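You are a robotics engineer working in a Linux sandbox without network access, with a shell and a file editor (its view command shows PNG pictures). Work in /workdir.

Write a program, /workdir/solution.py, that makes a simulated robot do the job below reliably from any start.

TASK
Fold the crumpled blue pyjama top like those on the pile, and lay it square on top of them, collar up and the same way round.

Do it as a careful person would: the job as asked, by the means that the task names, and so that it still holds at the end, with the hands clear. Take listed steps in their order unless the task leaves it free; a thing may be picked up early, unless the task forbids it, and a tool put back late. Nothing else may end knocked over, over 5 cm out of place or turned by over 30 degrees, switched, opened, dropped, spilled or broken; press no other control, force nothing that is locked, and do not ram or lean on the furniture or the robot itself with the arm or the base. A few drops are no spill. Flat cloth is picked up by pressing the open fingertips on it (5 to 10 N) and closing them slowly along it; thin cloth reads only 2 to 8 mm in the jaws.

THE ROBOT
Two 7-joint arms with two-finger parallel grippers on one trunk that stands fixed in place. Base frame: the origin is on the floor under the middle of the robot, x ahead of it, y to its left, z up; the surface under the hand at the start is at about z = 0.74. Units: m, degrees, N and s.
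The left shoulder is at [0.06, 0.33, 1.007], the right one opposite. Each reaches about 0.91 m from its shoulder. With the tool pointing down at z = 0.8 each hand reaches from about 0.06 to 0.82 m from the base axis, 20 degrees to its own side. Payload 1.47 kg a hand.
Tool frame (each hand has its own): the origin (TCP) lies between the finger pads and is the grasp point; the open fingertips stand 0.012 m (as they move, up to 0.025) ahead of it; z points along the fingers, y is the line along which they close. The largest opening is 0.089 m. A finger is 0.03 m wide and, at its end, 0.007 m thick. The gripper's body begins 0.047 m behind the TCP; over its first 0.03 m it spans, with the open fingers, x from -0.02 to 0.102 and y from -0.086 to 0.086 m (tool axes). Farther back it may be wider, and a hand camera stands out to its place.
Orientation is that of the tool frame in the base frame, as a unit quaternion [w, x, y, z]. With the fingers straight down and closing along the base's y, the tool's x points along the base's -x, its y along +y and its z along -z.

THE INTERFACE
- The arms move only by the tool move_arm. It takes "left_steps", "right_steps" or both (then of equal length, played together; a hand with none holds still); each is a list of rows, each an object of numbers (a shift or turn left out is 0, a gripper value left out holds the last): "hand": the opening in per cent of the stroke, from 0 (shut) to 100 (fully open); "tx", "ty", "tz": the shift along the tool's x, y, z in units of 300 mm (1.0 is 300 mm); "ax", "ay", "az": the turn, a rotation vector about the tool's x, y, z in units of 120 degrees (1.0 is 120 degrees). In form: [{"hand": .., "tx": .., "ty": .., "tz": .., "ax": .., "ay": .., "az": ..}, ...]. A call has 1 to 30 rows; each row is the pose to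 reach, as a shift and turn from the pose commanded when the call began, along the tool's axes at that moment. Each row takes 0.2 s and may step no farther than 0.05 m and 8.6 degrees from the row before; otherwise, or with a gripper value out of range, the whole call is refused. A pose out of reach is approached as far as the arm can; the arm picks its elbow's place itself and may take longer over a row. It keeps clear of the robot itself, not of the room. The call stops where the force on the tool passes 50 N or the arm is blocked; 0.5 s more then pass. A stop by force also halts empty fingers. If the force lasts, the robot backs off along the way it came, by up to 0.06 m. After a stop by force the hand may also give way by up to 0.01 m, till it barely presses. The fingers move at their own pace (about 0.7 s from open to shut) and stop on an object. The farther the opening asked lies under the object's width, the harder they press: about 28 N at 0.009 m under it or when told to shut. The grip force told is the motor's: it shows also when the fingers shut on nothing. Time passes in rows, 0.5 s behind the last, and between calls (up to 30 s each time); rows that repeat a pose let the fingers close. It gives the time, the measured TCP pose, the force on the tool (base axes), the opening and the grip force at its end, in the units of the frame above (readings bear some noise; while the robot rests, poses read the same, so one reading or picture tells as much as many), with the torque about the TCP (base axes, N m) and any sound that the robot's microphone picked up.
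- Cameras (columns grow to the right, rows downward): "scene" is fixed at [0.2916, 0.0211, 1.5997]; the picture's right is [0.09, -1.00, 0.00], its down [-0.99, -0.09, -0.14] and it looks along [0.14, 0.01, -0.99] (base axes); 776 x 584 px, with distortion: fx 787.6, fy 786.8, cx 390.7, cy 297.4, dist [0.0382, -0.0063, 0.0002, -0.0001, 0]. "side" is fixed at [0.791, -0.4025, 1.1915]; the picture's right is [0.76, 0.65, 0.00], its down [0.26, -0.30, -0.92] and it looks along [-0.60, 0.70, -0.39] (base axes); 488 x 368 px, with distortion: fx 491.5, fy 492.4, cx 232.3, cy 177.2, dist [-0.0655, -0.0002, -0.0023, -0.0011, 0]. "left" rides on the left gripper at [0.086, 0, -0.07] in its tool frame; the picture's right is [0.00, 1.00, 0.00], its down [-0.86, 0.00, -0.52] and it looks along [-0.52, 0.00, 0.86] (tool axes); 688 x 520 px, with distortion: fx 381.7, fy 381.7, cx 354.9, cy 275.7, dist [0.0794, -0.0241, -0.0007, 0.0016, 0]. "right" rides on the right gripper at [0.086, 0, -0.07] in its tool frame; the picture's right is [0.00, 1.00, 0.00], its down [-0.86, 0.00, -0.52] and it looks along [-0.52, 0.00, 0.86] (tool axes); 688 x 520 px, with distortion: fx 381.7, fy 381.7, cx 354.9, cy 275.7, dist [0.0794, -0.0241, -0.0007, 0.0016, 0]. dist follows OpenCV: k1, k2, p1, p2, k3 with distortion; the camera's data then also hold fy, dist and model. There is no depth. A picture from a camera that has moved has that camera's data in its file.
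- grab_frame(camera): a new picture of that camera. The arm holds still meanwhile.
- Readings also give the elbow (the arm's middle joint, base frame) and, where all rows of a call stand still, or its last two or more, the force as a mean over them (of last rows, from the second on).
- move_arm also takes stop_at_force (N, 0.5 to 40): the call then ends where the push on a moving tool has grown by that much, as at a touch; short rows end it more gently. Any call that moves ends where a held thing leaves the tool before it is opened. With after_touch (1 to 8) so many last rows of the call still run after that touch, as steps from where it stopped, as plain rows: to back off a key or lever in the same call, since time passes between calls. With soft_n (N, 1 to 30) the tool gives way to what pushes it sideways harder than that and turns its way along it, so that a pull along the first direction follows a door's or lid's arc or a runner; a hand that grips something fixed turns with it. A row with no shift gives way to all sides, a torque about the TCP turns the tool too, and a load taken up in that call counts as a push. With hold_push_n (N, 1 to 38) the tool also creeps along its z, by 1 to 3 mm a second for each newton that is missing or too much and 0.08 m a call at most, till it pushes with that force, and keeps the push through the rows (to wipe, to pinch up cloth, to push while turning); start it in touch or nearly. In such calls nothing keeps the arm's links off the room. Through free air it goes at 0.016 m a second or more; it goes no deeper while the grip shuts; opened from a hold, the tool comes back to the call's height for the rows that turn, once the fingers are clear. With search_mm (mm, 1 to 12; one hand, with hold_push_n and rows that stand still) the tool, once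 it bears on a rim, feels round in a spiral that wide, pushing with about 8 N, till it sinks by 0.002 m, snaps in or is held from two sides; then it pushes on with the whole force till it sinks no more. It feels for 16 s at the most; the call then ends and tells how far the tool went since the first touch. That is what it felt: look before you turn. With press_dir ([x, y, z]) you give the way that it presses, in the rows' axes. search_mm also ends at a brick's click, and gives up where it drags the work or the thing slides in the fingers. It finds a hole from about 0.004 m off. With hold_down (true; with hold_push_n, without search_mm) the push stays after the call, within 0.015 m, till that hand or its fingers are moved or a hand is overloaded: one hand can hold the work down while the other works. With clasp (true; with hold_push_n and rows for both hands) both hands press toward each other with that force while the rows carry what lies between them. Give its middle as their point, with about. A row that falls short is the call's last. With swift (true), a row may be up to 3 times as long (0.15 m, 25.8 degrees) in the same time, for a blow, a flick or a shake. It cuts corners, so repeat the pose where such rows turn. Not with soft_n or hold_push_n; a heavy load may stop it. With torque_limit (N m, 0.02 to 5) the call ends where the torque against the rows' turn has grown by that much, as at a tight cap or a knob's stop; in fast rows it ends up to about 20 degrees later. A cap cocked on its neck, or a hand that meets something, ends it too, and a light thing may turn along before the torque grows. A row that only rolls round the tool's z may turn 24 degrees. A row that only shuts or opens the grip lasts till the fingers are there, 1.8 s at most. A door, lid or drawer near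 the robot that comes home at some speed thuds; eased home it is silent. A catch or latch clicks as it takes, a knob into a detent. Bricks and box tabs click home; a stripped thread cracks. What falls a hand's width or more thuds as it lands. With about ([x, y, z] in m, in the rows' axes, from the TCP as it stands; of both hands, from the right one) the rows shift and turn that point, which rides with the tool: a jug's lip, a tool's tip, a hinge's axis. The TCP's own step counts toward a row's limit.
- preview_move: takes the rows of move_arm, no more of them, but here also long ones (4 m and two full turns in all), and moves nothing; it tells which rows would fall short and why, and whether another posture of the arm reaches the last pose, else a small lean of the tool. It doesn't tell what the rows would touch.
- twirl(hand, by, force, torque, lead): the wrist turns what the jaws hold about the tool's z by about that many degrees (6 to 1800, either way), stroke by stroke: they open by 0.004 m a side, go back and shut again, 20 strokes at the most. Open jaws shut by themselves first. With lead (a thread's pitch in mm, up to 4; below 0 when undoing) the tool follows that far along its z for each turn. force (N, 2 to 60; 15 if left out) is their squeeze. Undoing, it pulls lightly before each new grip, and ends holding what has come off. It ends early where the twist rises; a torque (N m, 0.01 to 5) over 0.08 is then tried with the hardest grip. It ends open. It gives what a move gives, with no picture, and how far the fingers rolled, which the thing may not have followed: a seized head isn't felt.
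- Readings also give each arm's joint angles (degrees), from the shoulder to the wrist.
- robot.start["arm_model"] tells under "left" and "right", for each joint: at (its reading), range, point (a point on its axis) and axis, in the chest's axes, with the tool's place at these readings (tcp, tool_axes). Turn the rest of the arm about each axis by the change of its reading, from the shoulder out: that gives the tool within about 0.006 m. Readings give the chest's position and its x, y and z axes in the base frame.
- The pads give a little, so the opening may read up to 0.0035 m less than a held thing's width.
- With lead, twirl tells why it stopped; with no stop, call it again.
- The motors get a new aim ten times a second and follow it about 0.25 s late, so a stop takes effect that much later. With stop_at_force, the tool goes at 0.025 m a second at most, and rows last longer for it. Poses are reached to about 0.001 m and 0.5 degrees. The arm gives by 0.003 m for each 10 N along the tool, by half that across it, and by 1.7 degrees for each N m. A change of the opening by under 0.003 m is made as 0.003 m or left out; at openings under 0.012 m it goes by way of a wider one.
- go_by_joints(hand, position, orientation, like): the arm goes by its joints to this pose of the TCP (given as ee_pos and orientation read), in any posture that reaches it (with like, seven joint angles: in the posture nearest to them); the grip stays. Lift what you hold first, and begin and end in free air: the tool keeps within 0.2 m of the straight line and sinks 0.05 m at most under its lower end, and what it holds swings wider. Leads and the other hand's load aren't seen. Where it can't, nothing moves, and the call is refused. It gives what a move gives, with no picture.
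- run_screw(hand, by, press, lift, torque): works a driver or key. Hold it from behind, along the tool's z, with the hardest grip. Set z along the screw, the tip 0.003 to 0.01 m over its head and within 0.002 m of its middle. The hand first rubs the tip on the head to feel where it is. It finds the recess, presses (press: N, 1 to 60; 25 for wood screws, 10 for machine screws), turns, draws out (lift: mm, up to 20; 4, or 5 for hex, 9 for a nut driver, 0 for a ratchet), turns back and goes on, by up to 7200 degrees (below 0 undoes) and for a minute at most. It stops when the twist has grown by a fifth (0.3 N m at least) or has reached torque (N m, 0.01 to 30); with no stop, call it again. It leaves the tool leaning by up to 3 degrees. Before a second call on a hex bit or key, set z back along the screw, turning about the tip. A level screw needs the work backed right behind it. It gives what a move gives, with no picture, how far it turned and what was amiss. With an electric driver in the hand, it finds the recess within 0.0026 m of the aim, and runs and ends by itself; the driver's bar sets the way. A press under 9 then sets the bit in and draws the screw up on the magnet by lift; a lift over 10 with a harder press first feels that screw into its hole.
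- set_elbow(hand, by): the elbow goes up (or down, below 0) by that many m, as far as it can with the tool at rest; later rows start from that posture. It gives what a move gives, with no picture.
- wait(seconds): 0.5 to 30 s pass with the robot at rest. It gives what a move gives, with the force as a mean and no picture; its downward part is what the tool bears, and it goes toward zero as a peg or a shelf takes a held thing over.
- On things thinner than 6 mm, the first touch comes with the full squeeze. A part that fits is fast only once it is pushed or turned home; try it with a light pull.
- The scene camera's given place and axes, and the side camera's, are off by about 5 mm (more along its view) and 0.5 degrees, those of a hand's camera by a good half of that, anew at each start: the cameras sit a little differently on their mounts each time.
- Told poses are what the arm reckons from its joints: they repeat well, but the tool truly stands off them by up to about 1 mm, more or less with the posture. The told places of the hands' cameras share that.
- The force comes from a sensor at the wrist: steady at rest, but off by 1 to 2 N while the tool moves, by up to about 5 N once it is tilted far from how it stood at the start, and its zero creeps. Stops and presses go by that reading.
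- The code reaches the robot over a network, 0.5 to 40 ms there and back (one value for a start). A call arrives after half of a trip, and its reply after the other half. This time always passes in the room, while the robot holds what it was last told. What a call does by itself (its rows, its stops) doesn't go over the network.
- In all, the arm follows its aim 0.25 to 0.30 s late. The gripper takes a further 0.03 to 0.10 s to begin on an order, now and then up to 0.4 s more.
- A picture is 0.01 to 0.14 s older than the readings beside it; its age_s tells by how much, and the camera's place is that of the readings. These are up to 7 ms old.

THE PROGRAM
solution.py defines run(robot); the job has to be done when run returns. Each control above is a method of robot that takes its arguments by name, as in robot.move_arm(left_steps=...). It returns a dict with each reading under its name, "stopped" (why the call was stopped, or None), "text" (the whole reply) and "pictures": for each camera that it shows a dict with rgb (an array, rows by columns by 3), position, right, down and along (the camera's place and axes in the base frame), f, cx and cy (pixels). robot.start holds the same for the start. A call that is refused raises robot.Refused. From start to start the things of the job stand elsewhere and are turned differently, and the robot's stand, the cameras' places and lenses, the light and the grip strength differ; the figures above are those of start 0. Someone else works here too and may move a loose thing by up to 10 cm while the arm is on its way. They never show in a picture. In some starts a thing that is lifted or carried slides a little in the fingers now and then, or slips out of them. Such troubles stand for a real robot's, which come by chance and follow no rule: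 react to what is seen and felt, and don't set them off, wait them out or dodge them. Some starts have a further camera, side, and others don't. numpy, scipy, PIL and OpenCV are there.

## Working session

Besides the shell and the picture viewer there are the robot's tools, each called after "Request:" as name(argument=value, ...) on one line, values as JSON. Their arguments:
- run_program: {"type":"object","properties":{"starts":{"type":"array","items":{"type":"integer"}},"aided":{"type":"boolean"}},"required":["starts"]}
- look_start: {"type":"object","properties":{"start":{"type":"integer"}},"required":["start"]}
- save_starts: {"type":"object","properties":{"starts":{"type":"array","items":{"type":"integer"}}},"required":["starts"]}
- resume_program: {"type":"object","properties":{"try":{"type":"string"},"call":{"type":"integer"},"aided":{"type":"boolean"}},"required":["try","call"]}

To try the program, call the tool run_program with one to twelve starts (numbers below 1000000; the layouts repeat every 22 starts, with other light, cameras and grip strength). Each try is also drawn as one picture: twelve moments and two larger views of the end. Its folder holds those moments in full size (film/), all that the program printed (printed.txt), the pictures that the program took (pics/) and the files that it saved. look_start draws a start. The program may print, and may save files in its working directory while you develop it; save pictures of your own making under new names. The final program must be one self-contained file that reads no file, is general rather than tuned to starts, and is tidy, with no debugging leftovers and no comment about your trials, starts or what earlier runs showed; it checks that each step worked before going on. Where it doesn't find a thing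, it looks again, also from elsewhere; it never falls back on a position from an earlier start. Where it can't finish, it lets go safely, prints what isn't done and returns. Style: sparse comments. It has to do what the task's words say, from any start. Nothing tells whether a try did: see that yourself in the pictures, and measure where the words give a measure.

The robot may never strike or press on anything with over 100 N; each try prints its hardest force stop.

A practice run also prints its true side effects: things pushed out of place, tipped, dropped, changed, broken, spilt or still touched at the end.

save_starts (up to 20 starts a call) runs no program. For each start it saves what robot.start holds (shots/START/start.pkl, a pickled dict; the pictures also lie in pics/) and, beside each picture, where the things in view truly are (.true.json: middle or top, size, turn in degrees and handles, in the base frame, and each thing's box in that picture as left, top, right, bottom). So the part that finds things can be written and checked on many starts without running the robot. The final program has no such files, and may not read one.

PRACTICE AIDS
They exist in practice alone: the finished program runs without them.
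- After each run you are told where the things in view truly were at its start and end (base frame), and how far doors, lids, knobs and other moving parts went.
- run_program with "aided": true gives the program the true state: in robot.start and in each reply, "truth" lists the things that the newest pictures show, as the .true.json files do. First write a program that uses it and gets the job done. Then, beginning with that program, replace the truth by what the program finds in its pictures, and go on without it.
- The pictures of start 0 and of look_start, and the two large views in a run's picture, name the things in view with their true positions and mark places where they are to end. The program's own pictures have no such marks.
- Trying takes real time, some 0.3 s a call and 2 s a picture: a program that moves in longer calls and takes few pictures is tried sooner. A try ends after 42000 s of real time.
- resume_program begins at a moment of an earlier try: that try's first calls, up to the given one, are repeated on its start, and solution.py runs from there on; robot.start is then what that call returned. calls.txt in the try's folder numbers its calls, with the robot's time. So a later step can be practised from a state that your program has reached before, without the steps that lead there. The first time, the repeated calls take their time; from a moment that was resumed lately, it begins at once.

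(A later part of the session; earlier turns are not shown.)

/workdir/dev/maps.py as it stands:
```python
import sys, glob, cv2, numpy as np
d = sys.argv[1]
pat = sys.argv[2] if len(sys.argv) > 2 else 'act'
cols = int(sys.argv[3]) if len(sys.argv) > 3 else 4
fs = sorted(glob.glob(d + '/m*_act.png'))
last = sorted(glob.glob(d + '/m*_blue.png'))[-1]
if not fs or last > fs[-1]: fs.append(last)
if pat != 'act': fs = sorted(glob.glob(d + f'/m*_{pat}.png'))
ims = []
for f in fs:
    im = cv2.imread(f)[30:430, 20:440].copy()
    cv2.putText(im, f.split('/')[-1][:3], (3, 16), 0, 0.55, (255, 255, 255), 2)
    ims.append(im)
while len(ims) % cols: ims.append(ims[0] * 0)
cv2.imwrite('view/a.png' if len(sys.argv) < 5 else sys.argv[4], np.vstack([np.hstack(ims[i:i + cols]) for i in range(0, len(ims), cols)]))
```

```bash
cd /workdir; cat dev/mock.py; cut -c1-260 runs/007_start17/log.txt | head -120
```

```text
"""A crude offline stand-in: kinematic arms, one-layer PBD cloth, flat-shaded pictures."""
import sys, pickle, json, math, time, os
sys.path.insert(0, '/workdir/dev')
import numpy as np, cv2
from scipy.spatial.transform import Rotation as Rot
from scipy.spatial import Delaunay
from kin import Chain
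from tools import project

HALF = np.array([[0, -0.208], [0.155, -0.208], [0.157, 0.046], [0.196, 0.038], [0.241, 0.113], [0.14, 0.175], [0.05, 0.215], [0, 0.205]])
PAT = np.vstack([HALF, HALF[-2:0:-1] * [-1, 1]])


class Cloth:
    def __init__(s, centre, xe, pile, rng):
        s.xe, s.pile = xe, pile
        rim = np.vstack([np.linspace(a, b, max(1, round(np.linalg.norm(b - a) / 0.03)) + 1)[:-1] for a, b in zip(PAT, np.roll(PAT, -1, 0))])
        g = np.array([[x + (j % 2) * 0.015, y] for j, y in enumerate(np.arange(-0.19, 0.22, 0.026)) for x in np.arange(-0.27, 0.27, 0.03)])
        P32 = PAT.astype(np.float32)
        g = g[[cv2.pointPolygonTest(P32, (float(p[0]), float(p[1])), True) > 0.014 for p in g]]
        s.uv = np.vstack([rim, g])
        T = Delaunay(s.uv).simplices
        s.T = T[[cv2.pointPolygonTest(P32, tuple(map(float, s.uv[t].mean(0))), True) > 0.001 for t in T]]
        E = np.unique(np.sort(np.vstack([s.T[:, [0, 1]], s.T[:, [1, 2]], s.T[:, [0, 2]]]), 1), axis=0)
        s.sets = []
        left = list(map(tuple, E))
        while left:
            used, cur, rest = set(), [], []
            for a, b in left:
                if a in used or b in used: rest.append((a, b))
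                else: cur.append((a, b)); used |= {a, b}
            c = np.array(cur); s.sets.append((c[:, 0], c[:, 1], np.linalg.norm(s.uv[c[:, 0]] - s.uv[c[:, 1]], axis=1)))
            left = rest
        s.D = np.linalg.norm(s.uv[:, None] - s.uv, axis=2)
        s.nb = np.argwhere((s.D > 0.045) & (s.D < 0.065) & (np.arange(len(s.uv))[:, None] < np.arange(len(s.uv))))
        s.nbl = s.D[s.nb[:, 0], s.nb[:, 1]]
        p = s.uv.copy()
        if os.environ.get('FLAT'): p = p @ np.array([[0, 1], [-1, 0]]) * [float(os.environ['FLAT']), 1]; centre = np.array([min(xe + 0.26, 0.62), max(0, pile[1] + 0.38)]) + p.mean(0)
        for k in range(0 if os.environ.get('FLAT') else 3):
            a = rng.uniform(0, 6.28); n = np.array([np.cos(a), np.sin(a)]); o = np.quantile(p @ n, 0.72)
            p = p - 2 * np.maximum(p @ n - o, 0)[:, None] * n
        s.x = np.c_[p - p.mean(0) + centre, np.full(len(p), 0.742)]
        s.v = np.zeros_like(s.x); s.pins = {}; s.calm = 0

    def floor(s, x):
        f = np.where(x[:, 0] > s.xe, 0.742, 0.0)
        return np.where((abs(x[:, 0] - s.pile[0]) < 0.115) & (abs(x[:, 1] - s.pile[1]) < 0.095), 0.784, f)

    def step(s, dt, frames):
        if not s.pins and s.calm > 15: return
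        w = np.ones(len(s.x)); x0 = s.x.copy()
        s.v[:, 2] -= 9.8 * dt; s.v *= 0.93
        x = s.x + s.v * dt
        for h, (idx, loc) in s.pins.items():
            p, R = frames[h]; x[idx] = p + loc @ R.T; w[idx] = 0
        for it in range(3):
            for a, b, l in s.sets:
                d = x[b] - x[a]; n = np.sqrt((d * d).sum(1)) + 1e-9
                c = d * ((n - l) / n / (w[a] + w[b] + 1e-9))[:, None]
                x[a] += c * w[a, None]; x[b] -= c * w[b, None]
            for h, (idx, loc) in s.pins.items():
                d = x - x[idx[0]]; n = np.sqrt((d * d).sum(1)) + 1e-9
                x -= d * (np.maximum(n - s.D[idx[0]] - 0.005, 0) / n * w)[:, None]
        a, b = s.nb.T; d = x[b] - x[a]; n = np.sqrt((d * d).sum(1)) + 1e-9
        c = d * (0.03 * (n - s.nbl) / n)[:, None]
        for k in range(3): x[:, k] += w * (np.bincount(a, c[:, k], len(x)) - np.bincount(b, c[:, k], len(x)))
        f = s.floor(x); pen = f - x[:, 2]; hit = (pen > 0) & (w > 0)
        side = hit & (pen > 0.05)
        x[side, 0] = s.xe - 1e-4
        hit &= ~side
        x[hit, 2] = f[hit]
        d = x[hit, :2] - x0[hit, :2]; n = np.linalg.norm(d, axis=1) + 1e-9
        x[hit, :2] -= d * np.minimum(1, 0.7 * np.minimum(pen[hit], 0.003) / n)[:, None]
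        s.v = (x - x0) / dt; s.x = x
        s.calm = s.calm + 1 if (abs(s.v).max() < 0.03 or not s.pins) else 0
        if s.pins: s.calm = -45


class Mock:
    class Refused(Exception): pass

    def __init__(s, k, seed=0):
        s.start = pickle.load(open(f'/workdir/shots/{k}/start.pkl', 'rb'))
        things = {t['name']: t for f in ('scene', 'left', 'right', 'side') if os.path.exists(f'/workdir/shots/{k}/pics/000_{f}.true.json') for t in json.load(open(f'/workdir/shots/{k}/pics/000_{f}.true.json'))['things']}
        s.pile = np.array(things['folded green pyjama top']['centre'][:2]); s.xe = s.pile[0] - 0.2
        s.cloth = Cloth(np.array(things['blue pyjama top']['centre'][:2]), s.xe, s.pile, np.random.default_rng(seed + k))
        s.ch = {h: Chain(s.start['arm_model'][h], np.array(s.start['chest position'])) for h in ('left', 'right')}
        s.q = {h: np.radians(s.start[h + '_joint angles']) for h in s.ch}
        s.p = {h: np.array(s.start[h + '_ee_pos']) for h in s.ch}
        s.R = {h: Rot.from_quat(np.roll(s.start[h + '_orientation'], -1)).as_matrix() for h in s.ch}
        s.gap = {h: 0.089 for h in s.ch}; s.t = 0; s.awake = 0; s.warn = []
        s.cam = s.start['pictures']['left']
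        s.start = {**s.start, 'truth': s.truth()}

    def truth(s):
        c = s.cloth
        near = lambda p: c.x[np.argmin(np.linalg.norm(c.uv - p, axis=1))].round(3).tolist()
        return [dict(name='blue pyjama top', centre=c.x.mean(0).tolist(), own_corners=[near(p) for p in ([-0.155, -0.215], [0.155, -0.215], [0.22, 0.08], [-0.22, 0.08])], neck=near([0, 0.203]), lies_open=0, top_z=0),
                dict(name='folded green pyjama top', centre=[*s.pile, 0.771], yaw=-90)]

    def tip(s, h):
        return s.p[h] + s.R[h][:, 2] * (0.025 - 0.013 * (s.gap[h] / 0.089) ** 2)

    def push(s, h):
        t = s.tip(h); low = t[2] - abs(s.R[h][2, :2]) @ [0.015, s.gap[h] / 2 + 0.007]
        on = np.linalg.norm(s.cloth.x - t, axis=1).min() < 0.03 and h not in s.cloth.pins
        return max(0, s.cloth.floor(t[None])[0] - 0.002 + 0.003 * on - low) / 0.00035

    def reply(s, stopped=None):
        r = dict(stopped=stopped, text='', time_s=round(s.t, 1), pictures={}, truth=s.truth())
        F = {h: np.array([0, 0, s.push(h)]) for h in s.ch}
        if len(s.cloth.pins) == 2:
            a, b = (s.cloth.pins[h][0] for h in s.ch); d = s.tip('left') - s.tip('right')
            T = max(0, np.linalg.norm(d) - s.cloth.D[np.ix_(a, b)].min()) * 100 * d / np.linalg.norm(d)
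            F['left'] = F['left'] - T; F['right'] = F['right'] + T
        for h in s.ch:
            pts = s.ch[h].fk(s.q[h])[2]
            r.update({h + '_ee_pos': s.p[h].round(4).tolist(), h + '_orientation': np.roll(Rot.from_matrix(s.R[h]).as_quat(), 1).round(4).tolist(),
                      h + '_ft_force': F[h].round(1).tolist(), h + '_finger_gap': max(s.gap[h], 0.004 * (h in s.cloth.pins)), h + '_finger_force': 0,
                      h + '_joint angles': np.degrees(s.q[h]).round(1).tolist(), h + '_elbow': pts[3].tolist()})
        return r

    def advance(s, goal, gaps, n=20):
        old = {h: (s.p[h], s.R[h]) for h in s.ch}
        for i in range(1, n + 1):
            for h, (p, R) in goal.items():
                s.p[h] = old[h][0] + (p - old[h][0]) * i / n
                s.R[h] = old[h][1] @ Rot.from_rotvec(Rot.from_matrix(old[h][1].T @ R).as_rotvec() * i / n).as_matrix() if s.cloth.pins or i == n else s.R[h]
            s.cloth.step(0.01, {h: (s.p[h], s.R[h]) for h in s.ch})
        s.t += n * 0.01; s.awake += n * 0.01 * (s.cloth.calm <= 15)
        for h, g in gaps.items():
            if g < 0.004 <= s.gap[h]:
                t = s.tip(h); loc = (s.cloth.x - t) @ s.R[h]
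                idx = np.flatnonzero((np.linalg.norm(s.cloth.x - t, axis=1) < 0.027))
                if len(idx):
                    idx = idx[np.argsort(np.linalg.norm(loc[idx], axis=1))]
                    s.cloth.pins[h] = (idx, (s.cloth.x[idx] - s.p[h]) @ s.R[h] * [1, 0.5, 1])
                    s.cloth.pins[h] = tuple(v[:1] for v in s.cloth.pins[h])
            if g > 0.012: s.cloth.pins.pop(h, None)
            s.gap[h] = g

    def move_arm(s, left_steps=None, right_steps=None, stop_at_force=None, **kw):
        steps = {h: v for h, v in (('left', left_steps), ('right', right_steps)) if v}
        json.dumps(steps)
        n = {len(v) for v in steps.values()}
        assert len(n) == 1 and 1 <= min(n) <= 30, n
        base = {h: (s.p[h].copy(), s.R[h].copy()) for h in steps}
        for i in range(min(n)):
            goal, gaps = {}, {}
            for h, rows in steps.items():
                r = rows[i]
                p = base[h][0] + base[h][1] @ (0.3 * np.array([r.get(k, 0) for k in ('tx', 'ty', 'tz')]))
                R = base[h][1] @ Rot.from_rotvec(120 * np.array([r.get(k, 0) for k in ('ax', 'ay', 'az')]), degrees=True).as_matrix()
                assert np.linalg.norm(p - s.p[h]) <= 0.0501 and np.degrees(Rot.from_matrix(s.R[h].T @ R).magnitude()) <= 8.6, 'step'
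                s.q[h], e = s.ch[h].ik(p, R, s.q[h], n=20)
                if e > 0.008: s.warn.append((round(s.t, 1), h, round(e, 3), p.round(2).tolist(), np.degrees(s.q[h]).round().tolist()))
                goal[h] = (p, R)
                if 'hand' in r:
                    assert 0 <= r['hand'] <= 100
                    gaps[h] = r['hand'] * 0.00089
            s.advance(goal, gaps)
            f = max(s.push(h) for h in steps)
            if f > (stop_at_force or 50): return s.reply('force')
        s.advance({}, {}, 50)
        return s.reply()

    def go_by_joints(s, hand, position, orientation, like=None):
        R = Rot.from_quat(np.roll(orientation, -1)).as_matrix()
        q, e = s.ch[hand].ik(np.array(position), R, np.radians(like), rest=np.radians(like))
        if e > 0.01: raise s.Refused('reach')
        s.q[hand], s.p[hand], s.R[hand] = q, np.array(position), R; s.t += 3
        return s.reply()

    def set_elbow(s, hand, by):
        q = s.q[hand].copy(); q[2] = 0
        s.q[hand], e = s.ch[hand].ik(s.p[hand], s.R[hand], s.q[hand], rest=q); s.t += 1
        return s.reply()

    def wait(s, seconds):
        s.advance({}, {}, int(seconds * 100))
        return s.reply()

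    def grab_frame(s, camera):
        h = camera; R = s.R[h]
        pic = {k: s.cam[k] for k in ('f', 'fy', 'cx', 'cy', 'dist')}
        pic.update(position=s.p[h] + R @ [0.086, 0, -0.07], right=R @ [0, 1, 0], down=R @ [-0.857, 0, -0.515], along=R @ [-0.515, 0, 0.857])
        im = np.zeros(s.cam['rgb'].shape, np.uint8); im[:] = (70, 72, 70)

        def poly(P, col, fine=True):
            P = np.array(P, float)
            if fine: P = np.vstack([np.linspace(a, b, 30) for a, b in zip(P, np.roll(P, -1, 0))])
            cv2.fillPoly(im, [np.int32(np.clip(project(pic, P), -3000, 3000) * 8)], col, cv2.LINE_AA, 3)
        px, py = s.pile
        poly([[s.xe, py - 0.275, 0.74], [s.xe + 0.72, py - 0.275, 0.74], [s.xe + 0.72, py + 1.025, 0.74], [s.xe, py + 1.025, 0.74]], (190, 155, 115))
        poly([[s.xe + 0.52, py + 0.7, 0.76], [s.xe + 0.7, py + 0.7, 0.76], [s.xe + 0.7, py + 1, 0.76], [s.xe + 0.52, py + 1, 0.76]], (120, 120, 120))
        poly([[px + a, py + b, 0.782] for a, b in ((-0.1145, -0.0945), (0.095, -0.0945), (0.1145, -0.055), (0.103, 0), (0.1145, 0.055), (0.095, 0.0945), (-0.1145, 0.0945))], (80, 115, 75))
        uv = project(pic, s.cloth.x)
        for t in s.cloth.T:
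            if (s.cloth.x[t, 2] > 0.73).any(): cv2.fillConvexPoly(im, np.int32(uv[t] * 8), (70, 90, 140), cv2.LINE_AA, 3)
        c = s.cloth
        for t in c.T:
            if np.linalg.norm(c.uv[t].mean(0) - [0, 0.078]) < 0.022:
                cr = lambda P: (P[1, 0] - P[0, 0]) * (P[2, 1] - P[0, 1]) - (P[1, 1] - P[0, 1]) * (P[2, 0] - P[0, 0])
                if cr(c.uv[t]) * cr(c.x[t]) > 0: cv2.fillConvexPoly(im, np.int32(uv[t] * 8), (225, 195, 105), cv2.LINE_AA, 3)
        for side in (1, -1):
            edge = np.array([[0.33, 0.15], [0.27, 0.33], [0.35, 0.8], [1.15, 0.8], [0.5, 0.15]]) * [side, 1]
            cv2.fillPoly(im, [np.int32(edge * pic['f'] + [pic['cx'], pic['cy']])], (15, 14, 14))
        pic['rgb'] = im; s.t += 0.05
        return dict(stopped=None, text='', time_s=s.t, pictures={h: pic}, truth=s.truth())
   #1 4.1s r14 go_b0 L [0.528, 0.223, 1.234] F[0.3, 0.2, 0.1] g88.7 q[21, -20, -3, 107, -12, 61, 20] 
   #2 8.1s r27 go_b0 R [0.528, -0.177, 1.234] F[-0.2, -0.3, -0.4] g88.7 q[11, -18, 9, 104, -10, 61, 23] 
   #3 8.8s r31 move1 L [0.528, 0.223, 1.234] F[0.4, 0.2, 0.3] g88.7 q[21, -20, -3, 107, -12, 61, 20] R [0.528, -0.177, 1.234] F[-0.2, 0.1, -0.2] g88.7 q[11, -18, 9, 104, -9, 61, 23] 
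   #6 10.6s r39 move5 L [0.355, 0.222, 1.258] F[0.0, -0.3, -0.1] g88.7 q[23, -26, 0, 95, -3, 103, 22] R [0.355, -0.178, 1.259] F[0.2, -0.4, -0.1] g88.7 q[14, -23, 10, 92, 0, 103, 23] 
FOUND blue top pics 4 z 0.750 area 0.0323 centre [0.549, 0.083] long [0.264]
   truth {'centre': [0.553, 0.079, 0.766], 'corners': [[0.653, -0.01, 0.747], [0.584, 0.189, 0.748], [0.44, 0.113, 0.745], [0.491, -0.001, 0.771]], 'top_z': 0.813, 'own_corners': [[0.57, 0.073, 0.741], [0.535, 0.13, 0.741], [0.513, 0.165, 0.745], [0.62, 0.007,
FOUND pile pics 4 z 0.780 area 0.0358 centre [0.55, -0.313] long [0.25]
   #9 14.0s r53 move5 R [0.396, -0.379, 1.174] F[-0.3, -0.1, -0.1] g88.7 q[8, -32, -11, 114, -5, 87, -1] 
   #10 17.5s r67 move14 L [0.713, 0.177, 0.795] F[0.5, 0.0, -0.1] g0.0 q[15, 51, -3, 69, 3, 59, -1] 
   #11 20.5s r79 move29 L [0.712, 0.177, 0.765] F[0.1, -0.1, 0.4] g0.0 q[15, 53, -3, 71, 3, 55, -1] STOP stopped in row 12 (left hand): the force on the tool changed by as much as was asked; the commanded pose now lies on the row's line, as far along as the to
   #12 21.6s r84 move3 L [0.712, 0.177, 0.884] F[0.3, -0.2, -0.7] g88.7 q[15, 45, -4, 65, 2, 69, -1] 
   #13 25.1s r97 move11 L [0.397, 0.38, 1.173] F[0.2, -0.1, -0.2] g88.7 q[7, -32, -11, 114, -5, 87, -2] 
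   #14 28.3s r109 move9 R [0.55, -0.314, 0.849] F[0.1, -0.2, 0.0] g0.0 q[10, 12, -9, 121, 2, 45, -2] 
   #15 32.1s r126 move29 R [0.55, -0.313, 0.806] F[-0.4, 0.0, 0.6] g0.0 q[10, 17, -8, 123, 4, 39, -2] STOP stopped in row 17 (right hand): the force on the tool changed by as much as was asked; the commanded pose now lies on the row's line, as far along as the
   #16 33.3s r132 move3 R [0.549, -0.313, 0.926] F[0.2, 0.2, -0.3] g88.7 q[10, 6, -9, 116, 1, 57, 0] 
   #17 34.9s r138 move1 L [0.394, 0.38, 1.175] F[0.2, 0.0, 0.0] g88.7 q[7, -32, -11, 114, -5, 87, -2] 
   #18 36.6s r145 move6 R [0.418, -0.204, 1.096] F[0.2, -0.5, -0.4] g88.7 q[15, -41, 7, 142, -7, 51, 25] 
   #20 38.2s r152 move5 R [0.419, -0.422, 1.097] F[-0.1, 0.1, -0.4] g88.7 q[9, -47, -21, 142, -13, 53, -3] 
FOUND pile pics 2 z 0.781 area 0.0359 centre [0.549, -0.315] long [0.252]
BOX centre [0.551, -0.315] axis 1.9 w 0.175 l 0.213 fill 0.96 spill 0.004
SURVEY edge 0.353 height 0.7396 pile 0.7806 {'name': 'folded green pyjama top', 'centre': [0.551, -0.315, 0.771], 'size': [0.189, 0.229, 0.021], 'yaw': -89.0, 'tilt': 0, 'foot_top_z': [0.761, 0.782]}
   #22 40.0s r160 go_b0 R [0.396, -0.38, 1.176] F[-0.1, -0.3, -0.1] g88.7 q[-7, -31, -1, 113, 0, 87, -8] 
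   #23 43.0s r171 move8 L [0.415, 0.218, 1.235] F[0.5, 0.3, 0.0] g88.7 q[9, -37, 8, 115, -3, 72, 18] R [0.413, -0.053, 1.235] F[-0.1, -0.6, -0.3] g88.7 q[-5, -26, 38, 101, 0, 73, 33] 
FOUND blue top pics 2 z 0.746 area 0.0334 centre [0.552, 0.082] long [0.267]
   truth {'centre': [0.553, 0.079, 0.766], 'corners': [[0.653, -0.01, 0.747], [0.584, 0.189, 0.748], [0.44, 0.113, 0.745], [0.491, -0.001, 0.771]], 'top_z': 0.813, 'own_corners': [[0.57, 0.073, 0.741], [0.535, 0.13, 0.741], [0.513, 0.165, 0.745], [0.62, 0.007,
FIT n106 motif False err 3.56 worst 0.211 centre [0.411, 0.082] turn 110.3 crease 0 offset 1.000
FIT n106 motif False err 2.29 worst 0.208 centre [0.5, -0.035] turn 195.0 crease 3 offset 0.011
ACT cost 0.2 strip {'left': [0.64, 0.0, 0.75, 26.03, 0.0, 0.0]} -> {'left': [0.43, -0.2, 0.76, 26.03, 10.0, 17.32]} {}
   #26 46.8s r186 move8 R [0.396, -0.379, 1.175] F[-0.1, -0.1, 0.3] g88.7 q[-6, -31, -2, 114, 0, 87, -8] 
   #27 50.4s r199 move11 L [0.636, 0.002, 0.88] F[0.4, -0.3, 0.1] g33.5 q[18, 45, 18, 67, -13, 69, 62] 
   #28 52.1s r205 move2 L [0.635, 0.002, 0.828] F[0.4, -0.2, -0.1] g33.5 q[18, 47, 17, 71, -14, 62, 63] 
   #29 53.2s r249 move3 L [0.637, 0.002, 0.77] F[0.1, -0.4, 1.5] g34.0 q[19, 52, 16, 72, -15, 56, 63] 
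   #30 54.0s r291 move1 L [0.637, 0.001, 0.769] F[-0.6, -0.2, 3.6] g34.0 q[19, 53, 16, 72, -15, 56, 63] 
   #31 54.8s r338 move1 L [0.638, 0.001, 0.769] F[-0.9, 0.1, 4.6] g34.0 q[19, 53, 16, 72, -15, 56, 63] 
   #32 55.5s r388 move1 L [0.637, 0.001, 0.769] F[-0.7, 0.5, 5.8] g34.0 q[19, 53, 16, 72, -15, 56, 63] 
   #33 57.1s r493 move5 L [0.631, 0.016, 0.77] F[0.3, 0.1, 5.4] g4.0 q[17, 49, 16, 78, -15, 53, 62] 
   #34 60.6s r672 move15 L [0.678, 0.254, 1.255] F[0.1, -0.2, -0.2] g4.0 q[0, 16, 10, 58, -4, 77, 34] 
   #35 64.6s r833 move16 L [0.422, -0.209, 0.78] F[0.4, 0.2, 0.1] g4.0 q[51, 60, 21, 57, -35, 78, 101] 
PICS before release 37
   #38 66.7s r886 move6 L [0.391, -0.259, 0.88] F[0.2, 0.1, 0.4] g23.2 q[56, 54, 21, 52, -34, 83, 102] 
   #39 70.1s r896 move13 L [0.413, 0.16, 1.238] F[0.3, -0.2, -0.2] g88.7 q[26, -31, 5, 111, -13, 74, 32] R [0.415, -0.11, 1.236] F[0.1, -0.5, -0.2] g88.7 q[-3, -31, 29, 107, 2, 72, 25] 
FOUND blue top pics 2 z 0.746 area 0.0560 centre [0.511, 0.002] long [0.453]
   truth {'centre': [0.507, -0.013, 0.753], 'corners': [[0.614, 0.16, 0.745], [0.566, 0.193, 0.742], [0.382, -0.22, 0.745], [0.426, -0.225, 0.747]], 'top_z': 0.776, 'own_corners': [[0.53, -0.052, 0.742], [0.566, 0.193, 0.742], [0.588, 0.185, 0.747], [0.407, -0
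FIT n126 motif False err 2.62 worst 0.153 centre [0.427, 0.007] turn 97.2 crease 0 offset 1.000
FIT n126 motif False err 1.12 worst 0.080 centre [0.39, 0.051] turn 234.6 crease -91 offset 0.004
ACT cost 0.5 ends {'left': [0.59, 0.16, 0.75, -33.37, 0.0, -0.0], 'right': [0.41, -0.2, 0.75, -24.61, 0.0, 0.0]} -> {'left': [0.74, 0.26, 0.75, -7.3, -3.6, -1.81], 'right': [0.74, -0.2, 0.75, 1.46, -3.77, 2.99]} {}
   #42 74.2s r911 move9 L [0.587, 0.164, 0.881] F[0.3, 0.0, -0.1] g34.0 q[22, 20, -6, 104, 2, 54, -17] R [0.407, -0.204, 0.88] F[-0.2, -0.2, 0.2] g34.0 q[-9, -13, 29, 144, 9, 47, 37] 
   #43 76.0s r917 move2 L [0.589, 0.165, 0.829] F[0.4, 0.0, 0.0] g34.0 q[22, 25, -5, 107, 3, 47, -18] R [0.408, -0.204, 0.829] F[0.0, -0.2, 0.1] g34.0 q[-10, -5, 31, 148, 5, 36, 40] 
   #44 78.0s r964 move3 L [0.588, 0.164, 0.77] F[-0.1, 0.6, 1.9] g34.0 q[23, 31, -6, 108, 5, 40, -19] R [0.408, -0.203, 0.771] F[-0.5, -0.6, 3.7] g34.0 q[-11, 5, 30, 149, -6, 25, 49] 
   #45 78.7s r990 move1 L [0.588, 0.164, 0.769] F[-0.7, 0.8, 4.9] g34.0 q[23, 31, -6, 108, 5, 39, -19] R [0.409, -0.203, 0.77] F[-1.0, 0.3, 6.3] g34.5 q[-11, 6, 30, 149, -6, 24, 49] 
   #46 79.5s r1019 move1 L [0.588, 0.164, 0.769] F[-0.6, 0.9, 5.6] g34.0 q[23, 31, -6, 108, 5, 39, -19] R [0.409, -0.203, 0.77] F[-1.2, 0.4, 6.4] g34.5 q[-11, 6, 30, 149, -6, 24, 49] 
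   #47 81.1s r1099 move5 L [0.58, 0.151, 0.769] F[1.0, 1.3, 3.6] g4.5 q[24, 31, -6, 109, 5, 39, -18] R [0.415, -0.189, 0.772] F[-0.9, -1.6, 6.1] g6.7 q[-9, 7, 30, 147, -9, 26, 53] 
   #48 84.8s r1301 move12 L [0.334, 0.206, 1.128] F[0.2, -0.1, -0.1] g3.2 q[26, -39, 0, 126, -2, 85, 18] R [0.336, -0.158, 1.128] F[-0.2, 0.1, -0.4] g6.5 q[1, -38, 20, 123, 13, 85, 16] 
   #49 85.6s r1335 move1 L [0.334, 0.219, 1.127] F[0.2, -0.3, -0.1] g3.2 q[26, -40, -1, 127, -2, 85, 17] R [0.336, -0.172, 1.128] F[0.0, 0.3, -0.6] g6.5 q[0, -39, 18, 124, 12, 85, 14] 
   #50 87.1s r1395 move1 L [0.332, 0.234, 1.128] F[0.3, -1.4, -0.3] g3.2 q[25, -42, -3, 127, -3, 86, 15] R [0.336, -0.185, 1.127] F[0.0, 1.6, -0.2] g6.5 q[0, -40, 16, 125, 12, 85, 13] 
PICS hang 52
   #53 90.2s r1518 move12 L [0.741, 0.231, 0.779] F[0.0, -0.4, -0.1] g3.2 q[12, 61, -10, 53, 12, 68, -4] R [0.74, -0.181, 0.78] F[0.3, 0.5, 1.2] g6.5 q[4, 62, 14, 52, -9, 67, 13] 
PICS before release 55
   #56 93.1s r1575 move6 L [0.795, 0.232, 0.877] F[0.1, 0.2, 0.0] g25.3 q[12, 56, -10, 50, 12, 64, -5] R [0.793, -0.182, 0.879] F[0.0, -0.4, -0.2] g25.5 q[3, 54, 14, 54, -9, 58, 12] 
   #57 96.0s r1584 move12 L [0.413, 0.16, 1.235] F[0.6, 0.2, -0.1] g88.7 q[33, -31, 1, 112, -17, 74, 36] R [0.413, -0.112, 1.235] F[0.1, -0.5, -0.4] g88.7 q[4, -30, 24, 108, -2, 72, 29] 
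FOUND blue top pics 2 z 0.746 area 0.1087 centre [0.63, 0.006] long [0.492]
   truth {'centre': [0.665, 0.005, 0.746], 'corners': [[0.77, -0.199, 0.744], [0.761, 0.234, 0.757], [0.463, 0.153, 0.75], [0.467, -0.155, 0.742]], 'top_z': 0.781, 'own_corners': [[0.467, -0.155, 0.742], [0.463, 0.153, 0.75], [0.747, 0.24, 0.764], [0.744, -0.1
FIT n147 motif False err 1.42 worst 0.103 centre [0.67, 0.004] turn 271.4 crease 0 offset 1.000
FIT n147 motif False err 0.23 worst 0.030 centre [0.673, 0.003] turn 270.7 crease 87 offset 0.108
   hold (('hem', 1), ('cuff', 1)) front 0.3 23.9
   hold (('hem', -1), ('cuff', -1)) front 0.3 22.5
   hold (('hem', 1), ('hem', -1)) front 0.3 18.6
   hold (('cuff', 1), ('cuff', -1)) front 0.3 35.2
ACT cost 18.6  {'left': [0.48, 0.14, 0.75, -74.26, 0.0, 0.0], 'right': [0.49, -0.14, 0.75, 75.74, 0.0, 0.0]} -> {'left': [0.44, 0.29, 0.75, -85.58, 9.24, -2.46], 'right': [0.4, 0.04, 0.76, 64.42, 19.7, -3.47]} {}
   #60 103.2s r1610 move11 L [0.483, 0.134, 0.879] F[0.2, 0.1, 0.0] g34.0 q[42, 6, -17, 125, 3, 49, -52] R [0.487, -0.135, 0.878] F[0.5, 0.0, 0.3] g34.5 q[13, 6, 11, 124, -1, 49, -50] 
   #61 105.0s r1615 move2 L [0.48, 0.136, 0.828] F[0.2, 0.1, 0.0] g34.0 q[45, 11, -21, 129, 5, 40, -53] R [0.488, -0.137, 0.828] F[0.0, 0.0, 0.0] g34.5 q[13, 11, 11, 127, -3, 40, -48] 
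   #62 106.1s r1625 move3 L [0.482, 0.136, 0.768] F[0.3, 0.4, 0.4] g34.0 q[43, 19, -17, 129, 11, 31, -57] R [0.489, -0.136, 0.768] F[-0.2, 0.2, 0.6] g34.5 q[14, 20, 10, 128, -6, 31, -47] 
   #63 106.9s r1642 move1 L [0.482, 0.136, 0.767] F[-0.9, 1.0, 5.8] g34.0 q[42, 20, -17, 129, 11, 31, -57] R [0.489, -0.136, 0.767] F[-1.4, -0.3, 5.9] g34.5 q[13, 20, 10, 128, -6, 31, -47] 
   #64 108.5s r1685 move5 L [0.493, 0.138, 0.768] F[-1.0, -0.2, 3.8] g4.0 q[41, 21, -17, 127, 11, 32, -58] R [0.5, -0.139, 0.768] F[-1.0, 0.7, 4.1] g3.5 q[13, 21, 10, 126, -6, 32, -48] 
   #65 112.6s r1929 move17 L [0.884, 0.223, 1.179] F[0.5, 0.3, 0.0] g3.5 q[17, 42, -18, 51, 21, 29, -87] R [0.837, -0.051, 1.18] F[0.0, -0.5, -1.2] g3.5 q[15, 40, 8, 53, -9, 29, -40] 
   #66 113.3s r1978 move1 L [0.886, 0.235, 1.179] F[0.0, -2.1, 0.0] g3.5 q[15, 43, -17, 51, 21, 29, -89] R [0.834, -0.063, 1.18] F[-0.2, 1.5, -0.8] g3.5 q[13, 38, 9, 57, -8, 28, -41] 
PICS hang 68
   #69 116.8s r2145 move14 L [0.441, 0.306, 0.779] F[0.2, -0.3, 0.1] g3.2 q[27, 2, -22, 155, 11, 13, -90] R [0.39, 0.032, 0.782] F[0.4, -0.3, -0.7] g3.2 q[47, 18, 3, 130, -42, 28, 24] 
PICS before release 71
   #72 118.8s r2187 move6 L [0.381, 0.316, 0.878] F[0.1, 0.3, 0.0] g22.5 q[21, -30, -22, 162, -15, 37, -72] R [0.33, 0.043, 0.882] F[0.7, 0.0, -0.2] g22.5 q[50, 1, 10, 133, -29, 42, 17] 
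   #73 122.0s r2197 move12 L [0.495, 0.259, 1.236] F[0.0, 0.1, 0.0] g88.7 q[4, -25, 5, 108, -2, 67, 10] R [0.496, -0.011, 1.235] F[0.1, 0.0, 0.1] g88.7 q[38, -1, 6, 84, -21, 76, 46] 
FOUND blue top pics 2 z 0.746 area 0.1321 centre [0.609, 0.135] long [0.49]
   truth {'centre': [0.611, 0.132, 0.745], 'corners': [[0.778, 0.308, 0.749], [0.439, 0.329, 0.741], [0.379, 0.012, 0.753], [0.728, -0.056, 0.753]], 'top_z': 0.766, 'own_corners': [[0.379, 0.013, 0.742], [0.439, 0.329, 0.741], [0.768, 0.281, 0.741], [0.657, -0
FIT n147 motif False err 0.60 worst 0.046 centre [0.606, 0.135] turn 258.3 crease 0 offset 1.000
READY False misses 0 corners [0.01, 0.052, 0.001, 0.033] core 0.01 strain 5.1
   hold (('hem', 1), ('cuff', 1)) front 0.0 15.2
   hold (('hem', -1), ('cuff', -1)) front 0.0 44.0
   hold (('hem', 1), ('hem', -1)) front 0.0 17.0
   hold (('cuff', 1), ('cuff', -1)) front 0.0 46.6
ACT cost 15.2  {'left': [0.4, 0.03, 0.75, 63.34, 0.0, 0.0], 'right': [0.64, -0.05, 0.75, 11.87, 0.0, 0.0]} -> {'left': [0.39, 0.17, 0.75, -7.55, 13.24, 4.34], 'right': [0.39, -0.12, 0.76, -59.02, 13.68, -3.04]} {}
   #76 128.1s r2218 move10 L [0.401, 0.032, 0.877] F[0.3, 0.2, -0.1] g34.5 q[3, 4, 38, 128, -4, 48, 107] R [0.64, -0.054, 0.878] F[0.5, 0.0, 0.0] g34.5 q[26, 38, -1, 77, 0, 64, 13] 
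   #77 128.9s r2221 set_0 L [0.401, 0.033, 0.878] F[0.0, 0.4, -0.1] g34.5 q[3, 4, 38, 128, -3, 48, 107] 
       ['left hand out of reach, approached as far as the arm can: row 1']
   #78 130.1s r2224 move2 L [0.402, 0.033, 0.827] F[0.2, 0.0, 0.1] g34.5 q[4, 11, 36, 131, -10, 40, 112] R [0.64, -0.054, 0.827] F[0.1, 0.2, 0.0] g34.5 q[26, 42, -1, 79, 1, 58, 12] 
   #79 131.2s r2238 move3 L [0.401, 0.032, 0.768] F[0.0, 0.6, 0.3] g34.5 q[9, 20, 30, 131, -19, 32, 118] R [0.641, -0.054, 0.769] F[0.3, 0.0, 1.9] g34.5 q[26, 46, -1, 81, 0, 51, 13] 
   #80 132.0s r2256 move1 L [0.402, 0.031, 0.767] F[-0.5, 0.7, 4.1] g34.5 q[9, 20, 30, 131, -19, 31, 119] R [0.641, -0.054, 0.769] F[-1.0, -0.7, 4.2] g34.5 q[26, 47, -1, 81, 1, 50, 13] 
   #81 132.8s r2276 move1 L [0.402, 0.031, 0.766] F[-0.3, 1.1, 7.3] g34.8 q[9, 20, 30, 131, -20, 31, 119] R [0.641, -0.053, 0.768] F[-1.3, -0.3, 5.7] g34.8 q[26, 47, -1, 81, 1, 50, 13] 
   #82 134.3s r2329 move5 L [0.413, 0.026, 0.767] F[-0.3, -0.1, 6.0] g4.7 q[10, 22, 30, 129, -20, 33, 118] R [0.638, -0.038, 0.769] F[-0.1, -0.8, 4.8] g4.7 q[27, 47, 0, 80, 0, 51, 14] 
   #83 139.0s r2485 move20 L [0.841, 0.164, 1.187] F[0.6, 0.4, 0.0] g4.7 q[-3, 39, 30, 52, -29, 42, 16] R [0.852, -0.065, 1.2] F[-0.3, -0.5, -1.0] g4.5 q[24, 43, -12, 49, 11, 26, 72] 
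   #84 139.9s r2518 move1 L [0.84, 0.177, 1.186] F[0.4, -1.1, 0.1] g4.7 q[-5, 38, 31, 54, -27, 41, 15] R [0.853, -0.078, 1.202] F[-0.6, 0.9, -0.6] g4.5 q[23, 41, -11, 51, 12, 26, 70] 
PICS hang 86
   #87 143.6s r2628 move15 L [0.381, 0.144, 0.781] F[0.2, -0.3, 0.1] g4.7 q[-9, 1, 39, 154, -37, 18, 57] R [0.38, -0.091, 0.779] F[0.3, 0.2, 0.0] g4.5 q[58, 5, -20, 149, -30, 17, 125] 
PICS before release 89
   #90 146.4s r2676 move6 L [0.322, 0.14, 0.88] F[0.2, 0.3, 0.2] g23.5 q[11, -30, 32, 159, 6, 40, 28] R [0.32, -0.093, 0.88] F[0.1, 0.0, -0.3] g23.5 q[66, -20, -19, 154, -29, 42, 128] 
   #91 149.5s r2686 move9 L [0.412, 0.086, 1.235] F[0.3, 0.5, 0.2] g88.7 q[1, -28, 29, 105, -2, 73, 32] R [0.414, -0.185, 1.234] F[-0.2, -0.1, -0.3] g88.7 q[75, -39, -23, 111, -38, 85, 50] 
FOUND blue top pics 2 z 0.746 area 0.1357 centre [0.552, 0.009] long [0.497]
   truth {'centre': [0.542, 0.002, 0.744], 'corners': [[0.807, -0.046, 0.746], [0.642, 0.242, 0.742], [0.348, 0.154, 0.751], [0.43, -0.178, 0.742]], 'top_z': 0.769, 'own_corners': [[0.348, 0.154, 0.741], [0.639, 0.231, 0.742], [0.802, -0.056, 0.743], [0.41, -0
FIT n150 motif False err 0.41 worst 0.042 centre [0.545, 0.013] turn 192.0 crease 0 offset 1.000
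READY True misses 4 corners [0.017, 0.032, 0.009, -0.003] core 0.008 strain 7.5
FLAT at call 93
PICS flat 95
ACT cost 1.2  {'left': [0.37, 0.14, 0.75, -79.14, 0.94, -4.91], 'right': [0.39, -0.05, 0.75, -64.14, -2.18, 4.5]} -> {'left': [0.47, 0.16, 0.76, -79.14, -23.61, -9.62], 'right': [0.5, -0.03, 0.76, -64.14, -25.46, 0.03]} {}
   #96 154.7s r2708 move12 L [0.375, 0.146, 0.879] F[-0.1, 0.1, 0.1] g34.5 q[24, -15, 4, 149, 7, 43, -56] R [0.396, -0.053, 0.879] F[-0.2, 0.4, 0.1] g34.0 q[76, 0, -38, 133, 6, 46, 97] 
   #97 155.5s r2712 set_0 R [0.396, -0.053, 0.879] F[0.0, 0.2, 0.0] g34.0 q[76, 0, -38, 133, 6, 46, 97] 
       ['right hand out of reach, approached as far as the arm can: row 1']
   #98 156.5s r2715 move2 L [0.374, 0.146, 0.829] F[0.2, 0.2, 0.2] g34.5 q[24, -7, 4, 152, 8, 32, -57] R [0.395, -0.053, 0.829] F[0.0, 0.0, -0.1] g34.0 q[74, 7, -36, 135, 15, 38, 90] 
   #99 157.7s r2734 move3 L [0.373, 0.147, 0.768] F[0.2, -0.2, 4.2] g34.5 q[24, 3, 5, 153, 10, 19, -59] R [0.396, -0.053, 0.769] F[-0.4, 0.5, 1.6] g34.0 q[73, 17, -34, 135, 28, 31, 80] 
   #100 158.4s r2754 move1 L [0.374, 0.147, 0.768] F[-0.4, -0.5, 4.4] g34.5 q[24, 3, 5, 153, 10, 19, -58] R [0.396, -0.052, 0.768] F[-1.4, -0.3, 6.8] g34.5 q[73, 18, -33, 135, 29, 31, 80] 
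   #101 159.2s r2777 move1 L [0.374, 0.147, 0.768] F[0.0, 1.1, 6.8] g34.8 q[24, 3, 4, 153, 10, 19, -58] R [0.396, -0.052, 0.768] F[-1.5, -0.2, 7.0] g34.5 q[73, 18, -33, 135, 29, 31, 80] 
   #102 160.7s r2825 move5 L [0.39, 0.15, 0.769] F[-1.1, -0.2, 5.6] g4.5 q[23, 5, 4, 151, 10, 20, -60] R [0.411, -0.045, 0.769] F[-0.8, -0.3, 3.1] g4.5 q[71, 20, -33, 132, 30, 33, 78] 
```

```bash
cd /workdir; python dev/maps.py runs/007_start13 act 4 view/a.png; python dev/maps.py runs/007_start17 act 4 view/b.png; python dev/maps.py runs/007_start8 act 4 view/c.png;  python dev/maps.py runs/007_start21 act 4 view/d.png; python dev/maps.py runs/007_start11 act 4 view/e.png
```

```text
(no output)
```

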